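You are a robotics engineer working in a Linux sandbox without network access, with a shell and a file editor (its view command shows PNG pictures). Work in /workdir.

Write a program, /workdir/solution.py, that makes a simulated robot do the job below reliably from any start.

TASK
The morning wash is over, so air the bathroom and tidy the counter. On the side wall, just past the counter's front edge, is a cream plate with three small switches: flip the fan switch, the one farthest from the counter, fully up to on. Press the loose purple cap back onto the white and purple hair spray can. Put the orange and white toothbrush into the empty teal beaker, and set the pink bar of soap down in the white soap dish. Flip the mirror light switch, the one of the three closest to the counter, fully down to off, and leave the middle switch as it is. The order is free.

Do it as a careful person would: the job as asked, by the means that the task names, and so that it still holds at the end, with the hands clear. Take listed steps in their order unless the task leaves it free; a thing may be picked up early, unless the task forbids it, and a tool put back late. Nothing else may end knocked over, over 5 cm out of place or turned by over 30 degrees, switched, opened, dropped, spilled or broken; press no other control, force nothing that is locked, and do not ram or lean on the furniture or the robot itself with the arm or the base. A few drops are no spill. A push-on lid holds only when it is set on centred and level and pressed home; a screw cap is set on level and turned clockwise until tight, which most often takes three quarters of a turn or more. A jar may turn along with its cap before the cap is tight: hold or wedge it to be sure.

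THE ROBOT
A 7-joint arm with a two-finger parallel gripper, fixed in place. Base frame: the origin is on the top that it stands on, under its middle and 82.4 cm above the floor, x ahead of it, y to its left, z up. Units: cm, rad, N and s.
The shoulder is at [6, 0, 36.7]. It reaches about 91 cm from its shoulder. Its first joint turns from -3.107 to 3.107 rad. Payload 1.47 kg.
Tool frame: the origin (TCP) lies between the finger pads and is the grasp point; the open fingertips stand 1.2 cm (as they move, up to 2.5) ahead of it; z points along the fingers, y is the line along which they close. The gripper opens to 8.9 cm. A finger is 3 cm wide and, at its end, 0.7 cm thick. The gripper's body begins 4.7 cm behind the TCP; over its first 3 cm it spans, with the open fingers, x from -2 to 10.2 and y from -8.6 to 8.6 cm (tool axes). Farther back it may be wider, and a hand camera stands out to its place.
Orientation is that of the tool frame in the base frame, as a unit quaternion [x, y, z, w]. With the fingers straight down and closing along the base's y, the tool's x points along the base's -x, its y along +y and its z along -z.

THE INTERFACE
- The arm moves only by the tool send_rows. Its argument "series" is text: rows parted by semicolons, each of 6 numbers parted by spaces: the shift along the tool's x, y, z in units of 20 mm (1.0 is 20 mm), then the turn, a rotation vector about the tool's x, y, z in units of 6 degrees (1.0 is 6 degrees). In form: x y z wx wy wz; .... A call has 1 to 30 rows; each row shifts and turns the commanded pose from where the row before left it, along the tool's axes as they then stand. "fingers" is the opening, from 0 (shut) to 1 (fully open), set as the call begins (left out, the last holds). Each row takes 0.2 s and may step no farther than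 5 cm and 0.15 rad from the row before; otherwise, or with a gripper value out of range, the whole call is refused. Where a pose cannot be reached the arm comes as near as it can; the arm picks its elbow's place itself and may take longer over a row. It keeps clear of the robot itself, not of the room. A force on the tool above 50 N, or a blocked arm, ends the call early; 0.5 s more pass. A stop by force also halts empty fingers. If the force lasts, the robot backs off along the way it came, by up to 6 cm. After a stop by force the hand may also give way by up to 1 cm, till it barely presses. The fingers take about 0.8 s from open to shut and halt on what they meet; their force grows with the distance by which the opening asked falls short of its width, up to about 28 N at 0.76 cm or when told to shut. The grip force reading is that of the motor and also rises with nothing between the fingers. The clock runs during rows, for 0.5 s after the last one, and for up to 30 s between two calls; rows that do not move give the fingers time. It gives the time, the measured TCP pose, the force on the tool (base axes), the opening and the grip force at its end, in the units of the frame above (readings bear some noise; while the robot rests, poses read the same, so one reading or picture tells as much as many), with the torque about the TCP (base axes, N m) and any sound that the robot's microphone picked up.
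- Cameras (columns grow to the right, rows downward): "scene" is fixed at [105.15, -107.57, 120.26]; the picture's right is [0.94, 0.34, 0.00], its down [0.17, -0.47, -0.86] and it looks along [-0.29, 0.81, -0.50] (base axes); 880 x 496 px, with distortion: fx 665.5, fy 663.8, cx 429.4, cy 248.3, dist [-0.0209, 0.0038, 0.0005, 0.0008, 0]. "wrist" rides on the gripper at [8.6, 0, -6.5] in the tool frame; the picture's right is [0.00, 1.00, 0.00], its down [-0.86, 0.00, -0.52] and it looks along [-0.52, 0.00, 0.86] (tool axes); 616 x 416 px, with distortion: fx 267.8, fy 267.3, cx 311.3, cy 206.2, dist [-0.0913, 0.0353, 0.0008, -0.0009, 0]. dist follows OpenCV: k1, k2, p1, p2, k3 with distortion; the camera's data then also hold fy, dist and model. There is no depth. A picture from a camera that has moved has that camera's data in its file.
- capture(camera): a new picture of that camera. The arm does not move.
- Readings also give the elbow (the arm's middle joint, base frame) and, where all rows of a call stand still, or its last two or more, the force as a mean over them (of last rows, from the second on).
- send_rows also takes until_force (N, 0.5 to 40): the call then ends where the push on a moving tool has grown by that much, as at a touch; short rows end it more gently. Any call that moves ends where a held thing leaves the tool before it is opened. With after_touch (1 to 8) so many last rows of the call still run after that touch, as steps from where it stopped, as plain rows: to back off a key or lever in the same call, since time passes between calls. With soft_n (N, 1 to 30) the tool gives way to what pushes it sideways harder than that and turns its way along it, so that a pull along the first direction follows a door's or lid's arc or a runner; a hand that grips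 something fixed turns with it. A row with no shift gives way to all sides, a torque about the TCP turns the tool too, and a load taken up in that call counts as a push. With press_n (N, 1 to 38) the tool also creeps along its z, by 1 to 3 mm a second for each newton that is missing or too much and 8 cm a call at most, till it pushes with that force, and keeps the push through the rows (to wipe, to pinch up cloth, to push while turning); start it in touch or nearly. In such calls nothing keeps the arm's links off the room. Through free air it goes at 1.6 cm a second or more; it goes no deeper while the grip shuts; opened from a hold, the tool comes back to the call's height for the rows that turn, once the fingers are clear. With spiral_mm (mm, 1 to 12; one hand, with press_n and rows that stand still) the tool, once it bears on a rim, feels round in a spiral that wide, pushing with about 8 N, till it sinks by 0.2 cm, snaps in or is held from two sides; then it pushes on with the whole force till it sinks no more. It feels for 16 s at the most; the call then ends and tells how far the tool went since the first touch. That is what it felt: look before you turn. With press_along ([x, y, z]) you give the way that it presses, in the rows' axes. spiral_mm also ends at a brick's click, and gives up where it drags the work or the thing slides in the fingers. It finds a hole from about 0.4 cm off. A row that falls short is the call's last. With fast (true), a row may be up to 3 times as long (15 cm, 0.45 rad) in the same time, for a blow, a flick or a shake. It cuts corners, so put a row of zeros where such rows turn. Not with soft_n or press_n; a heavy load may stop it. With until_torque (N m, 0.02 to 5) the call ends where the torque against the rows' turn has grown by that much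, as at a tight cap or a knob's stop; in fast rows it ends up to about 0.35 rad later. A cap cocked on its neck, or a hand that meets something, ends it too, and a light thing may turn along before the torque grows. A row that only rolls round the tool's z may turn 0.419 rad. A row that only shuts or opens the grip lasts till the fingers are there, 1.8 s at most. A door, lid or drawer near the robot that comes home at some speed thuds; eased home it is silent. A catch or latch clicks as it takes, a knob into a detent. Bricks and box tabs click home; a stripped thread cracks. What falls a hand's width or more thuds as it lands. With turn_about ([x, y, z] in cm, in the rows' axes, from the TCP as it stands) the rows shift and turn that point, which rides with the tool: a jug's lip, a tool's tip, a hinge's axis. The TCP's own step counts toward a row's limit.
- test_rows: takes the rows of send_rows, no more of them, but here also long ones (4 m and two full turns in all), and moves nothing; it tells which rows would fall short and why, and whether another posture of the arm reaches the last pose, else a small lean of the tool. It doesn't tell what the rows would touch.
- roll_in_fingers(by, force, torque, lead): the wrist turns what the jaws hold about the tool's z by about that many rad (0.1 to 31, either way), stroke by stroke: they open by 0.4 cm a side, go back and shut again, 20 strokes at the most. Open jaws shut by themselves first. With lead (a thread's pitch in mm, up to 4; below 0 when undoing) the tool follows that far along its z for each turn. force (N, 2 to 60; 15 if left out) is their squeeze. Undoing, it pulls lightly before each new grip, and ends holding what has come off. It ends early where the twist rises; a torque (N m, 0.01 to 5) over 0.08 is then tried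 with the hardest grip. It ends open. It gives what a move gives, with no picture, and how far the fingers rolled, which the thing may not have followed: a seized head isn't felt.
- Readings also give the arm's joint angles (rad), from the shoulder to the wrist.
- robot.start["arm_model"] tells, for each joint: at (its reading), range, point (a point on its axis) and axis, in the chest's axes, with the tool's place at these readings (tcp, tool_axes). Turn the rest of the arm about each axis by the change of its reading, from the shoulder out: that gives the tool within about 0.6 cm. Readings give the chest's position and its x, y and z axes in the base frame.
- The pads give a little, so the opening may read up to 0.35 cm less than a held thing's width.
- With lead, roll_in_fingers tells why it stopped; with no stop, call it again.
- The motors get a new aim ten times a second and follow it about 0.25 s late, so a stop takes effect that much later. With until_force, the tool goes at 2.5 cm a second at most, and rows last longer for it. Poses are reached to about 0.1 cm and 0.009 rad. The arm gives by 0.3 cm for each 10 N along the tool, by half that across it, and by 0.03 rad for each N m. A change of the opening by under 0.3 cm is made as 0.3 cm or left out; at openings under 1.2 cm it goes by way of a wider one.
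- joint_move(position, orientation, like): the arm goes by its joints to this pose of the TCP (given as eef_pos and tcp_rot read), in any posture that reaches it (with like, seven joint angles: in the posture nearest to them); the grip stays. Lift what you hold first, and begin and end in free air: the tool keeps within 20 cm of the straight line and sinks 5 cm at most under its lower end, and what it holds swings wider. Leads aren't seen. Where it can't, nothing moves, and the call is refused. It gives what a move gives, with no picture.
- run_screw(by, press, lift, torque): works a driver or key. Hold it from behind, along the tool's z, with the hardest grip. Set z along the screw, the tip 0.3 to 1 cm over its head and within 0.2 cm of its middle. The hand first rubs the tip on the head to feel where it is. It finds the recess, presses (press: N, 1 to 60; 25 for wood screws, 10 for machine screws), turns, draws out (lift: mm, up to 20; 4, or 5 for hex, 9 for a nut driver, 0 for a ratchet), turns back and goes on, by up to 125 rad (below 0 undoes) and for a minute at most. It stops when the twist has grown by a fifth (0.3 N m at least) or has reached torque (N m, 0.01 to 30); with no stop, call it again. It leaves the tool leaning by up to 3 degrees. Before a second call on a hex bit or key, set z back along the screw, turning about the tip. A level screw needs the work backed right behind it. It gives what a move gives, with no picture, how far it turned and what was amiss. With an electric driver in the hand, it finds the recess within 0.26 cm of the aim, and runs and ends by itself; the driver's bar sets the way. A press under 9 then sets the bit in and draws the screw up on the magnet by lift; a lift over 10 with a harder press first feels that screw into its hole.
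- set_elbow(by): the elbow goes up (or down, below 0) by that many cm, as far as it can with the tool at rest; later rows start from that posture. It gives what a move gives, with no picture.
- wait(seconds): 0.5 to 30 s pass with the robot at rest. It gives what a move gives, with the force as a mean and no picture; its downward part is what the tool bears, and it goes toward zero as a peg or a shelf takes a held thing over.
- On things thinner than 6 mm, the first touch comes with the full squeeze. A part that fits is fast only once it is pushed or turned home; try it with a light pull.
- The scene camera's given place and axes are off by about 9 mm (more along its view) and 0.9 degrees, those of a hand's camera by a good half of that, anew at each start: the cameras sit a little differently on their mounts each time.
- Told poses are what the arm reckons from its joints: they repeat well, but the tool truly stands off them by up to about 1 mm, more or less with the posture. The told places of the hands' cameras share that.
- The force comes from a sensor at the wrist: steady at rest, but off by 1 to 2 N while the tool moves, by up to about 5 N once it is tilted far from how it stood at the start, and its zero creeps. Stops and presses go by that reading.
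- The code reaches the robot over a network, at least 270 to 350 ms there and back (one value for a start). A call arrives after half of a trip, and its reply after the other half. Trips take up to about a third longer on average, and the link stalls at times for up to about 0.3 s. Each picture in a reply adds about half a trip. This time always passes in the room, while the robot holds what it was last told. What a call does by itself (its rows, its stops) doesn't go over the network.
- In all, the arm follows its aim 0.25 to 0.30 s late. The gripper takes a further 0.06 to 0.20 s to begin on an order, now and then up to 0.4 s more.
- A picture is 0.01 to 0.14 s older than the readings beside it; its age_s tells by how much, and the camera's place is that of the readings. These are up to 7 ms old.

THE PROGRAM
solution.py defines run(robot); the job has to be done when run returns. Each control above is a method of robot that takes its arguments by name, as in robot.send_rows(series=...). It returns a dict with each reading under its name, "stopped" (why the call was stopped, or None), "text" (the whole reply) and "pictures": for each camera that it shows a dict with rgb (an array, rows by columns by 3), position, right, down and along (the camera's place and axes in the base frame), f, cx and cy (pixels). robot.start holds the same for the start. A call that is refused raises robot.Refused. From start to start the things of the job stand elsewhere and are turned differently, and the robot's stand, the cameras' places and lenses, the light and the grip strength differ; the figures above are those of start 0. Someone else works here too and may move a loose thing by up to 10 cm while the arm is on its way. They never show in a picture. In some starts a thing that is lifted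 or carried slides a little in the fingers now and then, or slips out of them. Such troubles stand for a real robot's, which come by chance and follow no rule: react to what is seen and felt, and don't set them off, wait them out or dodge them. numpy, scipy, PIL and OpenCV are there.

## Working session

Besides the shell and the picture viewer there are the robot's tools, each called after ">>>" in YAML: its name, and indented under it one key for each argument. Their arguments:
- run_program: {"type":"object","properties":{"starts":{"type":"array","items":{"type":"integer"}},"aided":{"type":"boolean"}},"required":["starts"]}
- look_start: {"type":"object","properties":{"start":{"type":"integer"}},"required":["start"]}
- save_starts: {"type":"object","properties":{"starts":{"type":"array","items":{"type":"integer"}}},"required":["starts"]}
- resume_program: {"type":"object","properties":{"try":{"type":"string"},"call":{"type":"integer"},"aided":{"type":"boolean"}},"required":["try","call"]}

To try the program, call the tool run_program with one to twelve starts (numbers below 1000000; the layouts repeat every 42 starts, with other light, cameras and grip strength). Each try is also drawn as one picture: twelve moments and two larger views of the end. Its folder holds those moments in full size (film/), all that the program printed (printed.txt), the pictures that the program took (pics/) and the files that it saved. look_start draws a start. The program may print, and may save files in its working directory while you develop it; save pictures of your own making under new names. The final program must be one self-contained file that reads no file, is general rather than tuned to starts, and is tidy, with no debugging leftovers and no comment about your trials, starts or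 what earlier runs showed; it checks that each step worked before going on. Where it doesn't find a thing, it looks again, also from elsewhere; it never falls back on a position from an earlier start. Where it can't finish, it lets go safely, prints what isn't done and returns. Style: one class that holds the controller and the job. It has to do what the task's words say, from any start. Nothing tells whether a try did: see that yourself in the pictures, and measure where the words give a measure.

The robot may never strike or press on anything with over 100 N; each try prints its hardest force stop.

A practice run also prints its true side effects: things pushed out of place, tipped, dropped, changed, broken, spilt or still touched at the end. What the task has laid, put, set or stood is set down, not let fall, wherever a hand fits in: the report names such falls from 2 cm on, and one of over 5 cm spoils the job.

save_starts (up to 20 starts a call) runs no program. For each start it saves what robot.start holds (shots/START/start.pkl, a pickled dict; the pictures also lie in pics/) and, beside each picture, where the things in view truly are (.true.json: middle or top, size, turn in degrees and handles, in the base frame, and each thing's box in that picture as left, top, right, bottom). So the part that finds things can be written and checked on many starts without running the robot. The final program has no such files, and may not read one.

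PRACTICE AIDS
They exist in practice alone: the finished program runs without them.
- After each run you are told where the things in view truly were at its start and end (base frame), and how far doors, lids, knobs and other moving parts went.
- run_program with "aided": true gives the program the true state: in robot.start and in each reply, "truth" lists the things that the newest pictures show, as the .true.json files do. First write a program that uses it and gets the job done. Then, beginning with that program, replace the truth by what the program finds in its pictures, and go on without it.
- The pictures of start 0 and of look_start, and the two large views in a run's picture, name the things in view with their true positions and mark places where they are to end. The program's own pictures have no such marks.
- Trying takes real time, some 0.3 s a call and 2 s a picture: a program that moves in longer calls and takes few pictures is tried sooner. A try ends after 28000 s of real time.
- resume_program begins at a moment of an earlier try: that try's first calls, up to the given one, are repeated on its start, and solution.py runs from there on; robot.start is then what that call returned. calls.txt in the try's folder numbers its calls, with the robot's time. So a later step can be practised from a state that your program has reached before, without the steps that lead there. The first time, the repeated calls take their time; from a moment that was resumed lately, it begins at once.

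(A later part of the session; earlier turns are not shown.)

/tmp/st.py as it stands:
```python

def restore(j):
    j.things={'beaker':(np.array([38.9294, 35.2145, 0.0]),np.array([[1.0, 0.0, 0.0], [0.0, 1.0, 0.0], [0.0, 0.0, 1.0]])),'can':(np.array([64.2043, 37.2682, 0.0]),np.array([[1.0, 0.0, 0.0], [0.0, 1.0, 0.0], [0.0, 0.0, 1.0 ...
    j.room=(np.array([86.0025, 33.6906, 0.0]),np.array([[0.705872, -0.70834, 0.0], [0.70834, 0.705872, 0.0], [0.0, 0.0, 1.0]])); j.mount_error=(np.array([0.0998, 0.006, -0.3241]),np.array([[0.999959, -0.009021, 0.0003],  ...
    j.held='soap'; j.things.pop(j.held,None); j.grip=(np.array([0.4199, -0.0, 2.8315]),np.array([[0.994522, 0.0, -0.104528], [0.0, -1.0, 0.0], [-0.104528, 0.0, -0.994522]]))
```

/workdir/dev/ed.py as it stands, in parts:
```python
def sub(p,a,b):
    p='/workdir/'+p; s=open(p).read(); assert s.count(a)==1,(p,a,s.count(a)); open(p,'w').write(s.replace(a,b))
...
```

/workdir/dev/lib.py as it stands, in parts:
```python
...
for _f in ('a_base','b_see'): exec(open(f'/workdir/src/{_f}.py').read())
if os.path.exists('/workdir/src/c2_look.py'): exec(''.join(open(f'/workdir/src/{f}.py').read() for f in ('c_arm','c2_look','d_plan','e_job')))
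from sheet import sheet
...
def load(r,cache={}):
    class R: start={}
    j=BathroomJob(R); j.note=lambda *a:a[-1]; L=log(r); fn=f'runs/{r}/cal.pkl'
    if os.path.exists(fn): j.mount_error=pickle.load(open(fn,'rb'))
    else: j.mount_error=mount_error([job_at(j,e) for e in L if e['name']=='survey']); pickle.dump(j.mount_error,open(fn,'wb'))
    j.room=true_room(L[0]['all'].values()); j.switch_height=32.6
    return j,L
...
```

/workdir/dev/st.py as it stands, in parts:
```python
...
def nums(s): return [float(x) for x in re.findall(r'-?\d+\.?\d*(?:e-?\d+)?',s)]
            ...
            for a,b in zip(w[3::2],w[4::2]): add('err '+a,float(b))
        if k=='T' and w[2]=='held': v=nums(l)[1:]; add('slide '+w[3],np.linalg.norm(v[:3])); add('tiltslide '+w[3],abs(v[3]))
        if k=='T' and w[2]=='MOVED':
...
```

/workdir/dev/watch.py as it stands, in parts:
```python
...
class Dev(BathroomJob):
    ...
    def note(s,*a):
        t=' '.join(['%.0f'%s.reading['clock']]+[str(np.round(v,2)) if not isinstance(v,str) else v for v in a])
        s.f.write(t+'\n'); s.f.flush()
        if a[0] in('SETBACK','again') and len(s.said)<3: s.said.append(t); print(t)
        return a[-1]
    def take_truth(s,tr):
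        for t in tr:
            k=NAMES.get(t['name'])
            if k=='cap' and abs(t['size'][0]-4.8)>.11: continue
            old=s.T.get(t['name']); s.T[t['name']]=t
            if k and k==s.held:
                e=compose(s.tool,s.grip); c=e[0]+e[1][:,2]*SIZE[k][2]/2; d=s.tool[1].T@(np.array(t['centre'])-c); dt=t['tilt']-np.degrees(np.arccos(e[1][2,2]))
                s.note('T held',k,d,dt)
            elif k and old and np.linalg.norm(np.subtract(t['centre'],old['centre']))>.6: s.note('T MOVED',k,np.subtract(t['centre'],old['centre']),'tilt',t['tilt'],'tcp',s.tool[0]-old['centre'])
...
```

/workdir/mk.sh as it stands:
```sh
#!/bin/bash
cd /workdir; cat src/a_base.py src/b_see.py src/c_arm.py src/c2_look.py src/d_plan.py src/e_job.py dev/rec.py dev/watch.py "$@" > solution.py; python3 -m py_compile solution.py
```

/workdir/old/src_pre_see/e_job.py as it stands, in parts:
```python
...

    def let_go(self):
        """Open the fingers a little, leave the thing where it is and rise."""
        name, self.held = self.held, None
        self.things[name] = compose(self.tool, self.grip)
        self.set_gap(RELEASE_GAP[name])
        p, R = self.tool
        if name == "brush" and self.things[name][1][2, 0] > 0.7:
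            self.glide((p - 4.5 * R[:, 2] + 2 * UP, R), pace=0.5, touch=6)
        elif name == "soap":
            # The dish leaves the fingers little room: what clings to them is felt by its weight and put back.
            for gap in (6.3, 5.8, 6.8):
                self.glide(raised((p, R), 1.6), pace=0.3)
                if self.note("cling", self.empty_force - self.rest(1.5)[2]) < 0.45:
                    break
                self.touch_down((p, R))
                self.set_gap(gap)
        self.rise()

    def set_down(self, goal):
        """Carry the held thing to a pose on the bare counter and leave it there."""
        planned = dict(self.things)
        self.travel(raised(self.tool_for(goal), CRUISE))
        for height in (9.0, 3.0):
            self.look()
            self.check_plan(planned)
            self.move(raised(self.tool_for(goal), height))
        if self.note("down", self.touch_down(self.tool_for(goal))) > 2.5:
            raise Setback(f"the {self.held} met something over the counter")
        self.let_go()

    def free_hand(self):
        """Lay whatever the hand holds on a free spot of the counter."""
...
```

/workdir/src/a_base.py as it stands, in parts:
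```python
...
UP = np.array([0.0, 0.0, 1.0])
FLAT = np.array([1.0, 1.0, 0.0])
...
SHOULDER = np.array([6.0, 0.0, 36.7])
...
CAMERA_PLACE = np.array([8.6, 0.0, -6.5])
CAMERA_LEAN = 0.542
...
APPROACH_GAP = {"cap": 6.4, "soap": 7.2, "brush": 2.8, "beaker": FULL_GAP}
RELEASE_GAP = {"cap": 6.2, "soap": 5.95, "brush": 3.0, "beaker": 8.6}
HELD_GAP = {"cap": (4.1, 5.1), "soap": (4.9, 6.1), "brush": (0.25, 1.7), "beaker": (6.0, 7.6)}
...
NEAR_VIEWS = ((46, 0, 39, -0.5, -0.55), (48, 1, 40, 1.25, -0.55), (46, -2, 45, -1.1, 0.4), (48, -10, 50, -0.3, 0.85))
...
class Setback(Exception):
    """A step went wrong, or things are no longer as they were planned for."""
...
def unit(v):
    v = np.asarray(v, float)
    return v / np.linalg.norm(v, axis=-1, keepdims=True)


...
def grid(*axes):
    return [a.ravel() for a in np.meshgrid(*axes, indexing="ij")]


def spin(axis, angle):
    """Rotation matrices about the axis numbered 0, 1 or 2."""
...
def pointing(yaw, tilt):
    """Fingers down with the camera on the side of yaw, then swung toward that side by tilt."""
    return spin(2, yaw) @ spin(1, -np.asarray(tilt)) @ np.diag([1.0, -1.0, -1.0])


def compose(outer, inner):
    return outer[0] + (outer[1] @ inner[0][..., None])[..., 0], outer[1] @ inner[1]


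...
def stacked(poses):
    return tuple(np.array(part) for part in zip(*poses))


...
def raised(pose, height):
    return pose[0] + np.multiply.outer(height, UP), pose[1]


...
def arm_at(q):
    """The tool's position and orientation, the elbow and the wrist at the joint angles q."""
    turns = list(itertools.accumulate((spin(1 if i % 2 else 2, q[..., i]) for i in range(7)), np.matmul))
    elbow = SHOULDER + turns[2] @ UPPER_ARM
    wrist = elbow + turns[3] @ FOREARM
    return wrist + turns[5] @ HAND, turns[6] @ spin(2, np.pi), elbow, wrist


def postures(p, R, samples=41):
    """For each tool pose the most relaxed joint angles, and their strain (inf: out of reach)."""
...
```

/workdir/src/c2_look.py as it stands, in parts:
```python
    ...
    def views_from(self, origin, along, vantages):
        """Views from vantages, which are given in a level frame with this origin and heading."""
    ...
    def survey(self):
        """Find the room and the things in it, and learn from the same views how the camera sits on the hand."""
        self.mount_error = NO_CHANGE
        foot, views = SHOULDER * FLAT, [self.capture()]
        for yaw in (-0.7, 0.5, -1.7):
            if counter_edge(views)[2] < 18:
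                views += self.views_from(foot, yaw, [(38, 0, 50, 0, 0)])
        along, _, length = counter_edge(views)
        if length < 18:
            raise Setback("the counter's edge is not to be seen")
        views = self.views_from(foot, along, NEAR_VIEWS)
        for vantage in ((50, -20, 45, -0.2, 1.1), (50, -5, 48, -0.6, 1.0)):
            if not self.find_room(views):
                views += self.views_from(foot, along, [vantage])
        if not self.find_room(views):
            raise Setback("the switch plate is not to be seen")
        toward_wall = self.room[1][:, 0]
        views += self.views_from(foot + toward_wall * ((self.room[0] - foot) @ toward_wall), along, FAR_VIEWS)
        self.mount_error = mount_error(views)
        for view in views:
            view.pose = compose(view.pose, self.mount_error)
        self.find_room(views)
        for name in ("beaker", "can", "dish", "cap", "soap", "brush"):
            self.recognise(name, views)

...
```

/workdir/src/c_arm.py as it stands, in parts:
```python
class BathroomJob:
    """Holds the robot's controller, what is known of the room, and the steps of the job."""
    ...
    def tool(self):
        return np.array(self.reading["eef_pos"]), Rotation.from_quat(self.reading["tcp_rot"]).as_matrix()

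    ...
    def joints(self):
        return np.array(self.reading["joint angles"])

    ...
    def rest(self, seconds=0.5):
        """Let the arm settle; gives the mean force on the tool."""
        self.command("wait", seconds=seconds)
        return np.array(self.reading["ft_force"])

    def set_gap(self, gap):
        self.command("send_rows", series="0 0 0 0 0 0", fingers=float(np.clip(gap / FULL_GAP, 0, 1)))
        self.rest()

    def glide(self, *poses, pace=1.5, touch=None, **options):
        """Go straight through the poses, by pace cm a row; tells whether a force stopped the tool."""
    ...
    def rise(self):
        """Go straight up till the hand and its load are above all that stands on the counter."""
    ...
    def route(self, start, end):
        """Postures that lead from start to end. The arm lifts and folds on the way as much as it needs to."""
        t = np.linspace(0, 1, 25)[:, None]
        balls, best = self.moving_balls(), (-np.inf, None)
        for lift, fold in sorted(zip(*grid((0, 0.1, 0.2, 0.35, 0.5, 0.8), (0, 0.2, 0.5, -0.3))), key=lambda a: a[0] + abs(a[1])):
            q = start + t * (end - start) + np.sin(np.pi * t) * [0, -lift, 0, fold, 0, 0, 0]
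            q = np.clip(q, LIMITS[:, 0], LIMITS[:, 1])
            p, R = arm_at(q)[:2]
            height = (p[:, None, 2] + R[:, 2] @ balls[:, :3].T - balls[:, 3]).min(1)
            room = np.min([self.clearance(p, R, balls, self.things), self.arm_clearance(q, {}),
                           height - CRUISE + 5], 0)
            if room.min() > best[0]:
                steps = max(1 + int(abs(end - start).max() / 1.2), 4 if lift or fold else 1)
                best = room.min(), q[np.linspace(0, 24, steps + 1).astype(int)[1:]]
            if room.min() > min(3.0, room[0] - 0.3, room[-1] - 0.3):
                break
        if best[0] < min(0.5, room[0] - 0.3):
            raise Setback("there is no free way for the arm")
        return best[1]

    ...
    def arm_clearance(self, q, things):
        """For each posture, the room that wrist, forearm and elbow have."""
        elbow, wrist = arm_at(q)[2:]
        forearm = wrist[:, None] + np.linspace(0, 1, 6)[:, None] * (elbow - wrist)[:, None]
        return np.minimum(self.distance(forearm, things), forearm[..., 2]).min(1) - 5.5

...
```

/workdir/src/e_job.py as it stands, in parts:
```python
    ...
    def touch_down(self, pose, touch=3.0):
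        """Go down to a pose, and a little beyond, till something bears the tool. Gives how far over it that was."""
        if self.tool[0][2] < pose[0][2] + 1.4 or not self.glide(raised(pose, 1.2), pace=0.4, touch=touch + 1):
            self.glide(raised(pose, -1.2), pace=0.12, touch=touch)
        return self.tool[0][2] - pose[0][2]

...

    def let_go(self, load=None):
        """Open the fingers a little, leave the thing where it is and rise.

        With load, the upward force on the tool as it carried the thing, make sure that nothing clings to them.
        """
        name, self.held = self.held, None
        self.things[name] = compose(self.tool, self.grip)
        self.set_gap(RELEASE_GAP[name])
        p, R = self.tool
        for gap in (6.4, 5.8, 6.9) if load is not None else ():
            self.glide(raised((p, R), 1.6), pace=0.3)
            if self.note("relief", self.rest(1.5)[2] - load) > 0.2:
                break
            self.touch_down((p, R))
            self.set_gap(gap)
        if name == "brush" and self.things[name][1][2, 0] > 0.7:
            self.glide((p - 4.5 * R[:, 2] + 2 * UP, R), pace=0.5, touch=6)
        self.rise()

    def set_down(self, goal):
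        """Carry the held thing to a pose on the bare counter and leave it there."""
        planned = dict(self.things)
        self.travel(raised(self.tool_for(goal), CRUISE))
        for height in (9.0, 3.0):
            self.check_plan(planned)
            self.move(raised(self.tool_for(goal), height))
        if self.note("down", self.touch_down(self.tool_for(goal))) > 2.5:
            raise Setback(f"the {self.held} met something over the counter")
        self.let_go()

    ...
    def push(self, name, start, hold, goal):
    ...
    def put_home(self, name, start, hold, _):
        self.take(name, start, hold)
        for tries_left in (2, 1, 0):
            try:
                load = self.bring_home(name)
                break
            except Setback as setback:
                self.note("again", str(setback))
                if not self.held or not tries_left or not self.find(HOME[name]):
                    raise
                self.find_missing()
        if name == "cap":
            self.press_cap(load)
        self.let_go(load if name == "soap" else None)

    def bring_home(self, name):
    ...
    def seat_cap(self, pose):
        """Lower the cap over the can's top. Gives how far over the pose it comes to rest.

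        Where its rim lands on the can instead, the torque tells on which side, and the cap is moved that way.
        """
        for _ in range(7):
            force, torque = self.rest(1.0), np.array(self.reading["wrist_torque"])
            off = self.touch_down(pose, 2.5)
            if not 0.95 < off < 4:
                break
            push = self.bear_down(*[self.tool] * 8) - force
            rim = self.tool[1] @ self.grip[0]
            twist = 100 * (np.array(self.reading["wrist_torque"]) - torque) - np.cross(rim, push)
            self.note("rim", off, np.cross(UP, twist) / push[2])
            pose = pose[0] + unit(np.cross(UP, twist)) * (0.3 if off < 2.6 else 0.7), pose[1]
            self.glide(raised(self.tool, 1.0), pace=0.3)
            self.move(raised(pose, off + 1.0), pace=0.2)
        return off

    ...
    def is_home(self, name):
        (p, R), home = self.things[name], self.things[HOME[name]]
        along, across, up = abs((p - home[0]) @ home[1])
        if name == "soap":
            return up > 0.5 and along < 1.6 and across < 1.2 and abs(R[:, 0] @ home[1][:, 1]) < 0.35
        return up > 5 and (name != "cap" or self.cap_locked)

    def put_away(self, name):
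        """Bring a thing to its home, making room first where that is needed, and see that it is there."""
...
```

```bash
cd /workdir; cat dev/ed.py; cat > /tmp/e.py <<'E'
import sys; sys.path.insert(0,'dev')
from ed import *
sub('src/a_base.py','''    return v / np.linalg.norm(v, axis=-1, keepdims=True)''','''    return v / np.maximum(np.linalg.norm(v, axis=-1, keepdims=True), 1e-9)''')
sub('src/a_base.py','"soap": 5.95','"soap": 6.0')
sub('src/c_arm.py','''        for lift, fold in sorted(zip(*grid((0, 0.1, 0.2, 0.35, 0.5, 0.8), (0, 0.2, 0.5, -0.3))), key=lambda a: a[0] + abs(a[1])):
''','''        detours = zip(*grid((0, 0.1, 0.2, 0.35, 0.5, 0.8, -0.25, -0.5, -0.8), (0, 0.2, 0.5, -0.3, -0.7)))
        for lift, fold in sorted(detours, key=lambda detour: np.abs(detour).sum()):
''')
sub('src/c2_look.py','''        views = self.views_from(foot, along, NEAR_VIEWS)
''','''        views = self.views_from(foot, along, NEAR_VIEWS)
        if len(views) < 2:
            raise Setback("the arm can't get to where it sees the counter")
''')
s=open('src/e_job.py').read()
a=s.index('    def let_go(self, load=None):'); b=s.index('    def set_down(')
s=s[:a]+'''    def let_go(self):
        """Open the fingers a little, leave the thing where it is and rise."""
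        name, self.held = self.held, None
        self.things[name] = compose(self.tool, self.grip)
        self.set_gap(RELEASE_GAP[name])
        if name == "brush" and self.things[name][1][2, 0] > 0.7:
            p, R = self.tool
            self.glide((p - 4.5 * R[:, 2] + 2 * UP, R), pace=0.5, touch=6)
        self.rise()

    def leave_in_dish(self, load):
        """Let the soap go just over the dish's floor, where its sloping walls leave the fingers room to open.

        load is the upward force on the tool as it carried the soap. Unless that grows, the soap or the dish clings
        to the fingers: then they go back down, shut, and open a little higher.
        """
        down, self.held = self.tool, None
        self.things["soap"] = compose(down, self.grip)
        for height in (0.3, 0.8, 1.3):
            self.glide(raised(down, height), pace=0.2)
            self.set_gap(RELEASE_GAP["soap"])
            self.glide(raised(down, height + 1.5), pace=0.3)
            if self.note("relief", self.rest(1.5)[2] - load) > 0.15:
                break
            self.touch_down(raised(down, 0.8))
            self.set_gap(0)
        else:
            self.set_gap(RELEASE_GAP["soap"])
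        self.rise()

'''+s[b:]
open('src/e_job.py','w').write(s)
sub('src/e_job.py','''        self.let_go(load if name == "soap" else None)
''','''        if name == "soap":
            self.leave_in_dish(load)
        else:
            self.let_go()
''')
sub('src/e_job.py','''            rim = self.tool[1] @ self.grip[0]
            twist = 100 * (np.array(self.reading["wrist_torque"]) - torque) - np.cross(rim, push)
            self.note("rim", off, np.cross(UP, twist) / push[2])
''','''            if self.tool[0][2] < pose[0][2] + off - 0.3:
                pose = self.tool[0] * FLAT + pose[0][2] * UP, pose[1]
                self.glide(raised(self.tool, 0.3), pace=0.3)
                continue
            rim = self.tool[1] @ self.grip[0]
            twist = 100 * (np.array(self.reading["wrist_torque"]) - torque) - np.cross(rim, push)
            self.note("rim", off, np.cross(UP, twist))
''')
sub('src/e_job.py','''        Where its rim lands on the can instead, the torque tells on which side, and the cap is moved that way.
''','''        Where its rim lands on the can instead and doesn't slide on under a light push, the torque tells on which
        side it bears, and the cap is moved that way.
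''')
sub('dev/watch.py','np.arccos(e[1][2,2])','np.arccos(np.clip(e[1][2,2],-1,1))')
sub('dev/st.py',"v=nums(l)[1:]; add('slide '","v=nums(l)[1:]+[0]; add('slide '")
E
python3 /tmp/e.py; cat > /tmp/d24.py <<'E'
import sys; sys.path.insert(0,'dev')
from lib import *
rng=np.random.default_rng(0)
def first(j,along):
    out=[]
    for *place,yaw,pitch in NEAR_VIEWS[:1]+((38,0,50,-0.7-along,0),):
        Rm=pointing(along+yaw,pitch+CAMERA_LEAN); goal=(SHOULDER*FLAT+spin(2,along)@place-Rm@CAMERA_PLACE,Rm)
        end,strain=postures(*stacked([goal]),121)
        try:
            w=np.vstack([j.joints,j.route(j.joints,end[0])]); q=np.vstack([a+np.linspace(0,1,9)[:,None]*(b-a) for a,b in zip(w,w[1:])])
            out.append((len(w)-1,round(j.arm_clearance(q,{}).min(),1),round(arm_at(q)[0][:,2].min())))
        except Setback as e: out.append('FAIL')
    return out
for i in range(60):
    s=pickle.load(open(f'shots/{i}/start.pkl','rb'))
    class R: start=s
    j=BathroomJob(R); o=[first(j,a)[0] for a in (-np.pi/4,0,np.pi/4)]+[first(j,0)[1]]
    if any(x=='FAIL' or x[1]<2.9 for x in o): print(i,j.joints,[tuple(map(float,x)) if x!='FAIL' else x for x in o])
E
python3 /tmp/d24.py
```

```text
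def sub(p,a,b):
    p='/workdir/'+p; s=open(p).read(); assert s.count(a)==1,(p,a,s.count(a)); open(p,'w').write(s.replace(a,b))
def between(p,a,b,new):
    p='/workdir/'+p; s=open(p).read(); i=s.index(a); k=s.index(b,i); open(p,'w').write(s[:i]+new+s[k:])
```

```bash
cd /workdir; python3 - <<'E'
s=open('/tmp/d24.py').read(); s=s[:s.index('for i in range(60)')]
exec(s)
S=[pickle.load(open(f'shots/{i}/start.pkl','rb')) for i in range(60)]
n=0;bad=0
for k in range(600):
    s=dict(S[k%60]); q=np.array(s['joint angles'])+rng.normal(0,1,7)*[.35,.15,.25,.15,.1,.1,.1]; s['joint angles']=q
    class R: start=s
    j=BathroomJob(R); c=j.arm_clearance(q[None],{})[0]
    if c<0 or c>11: continue
    n+=1; o=[first(j,a)[0] for a in (-np.pi/4,np.pi/4)]
    if any(x=='FAIL' or x[1]<min(2,c-.5) for x in o): bad+=1; print(q,round(c,1),o)
print(n,bad)
E
```

```text
[-1.07 -0.95  1.    1.71  0.65  2.09  2.12] 0.7 [(4, np.float64(0.5), 33), 'FAIL']
181 1
```

```bash
cd /workdir; ./mk.sh
```

```text
(no output)
```

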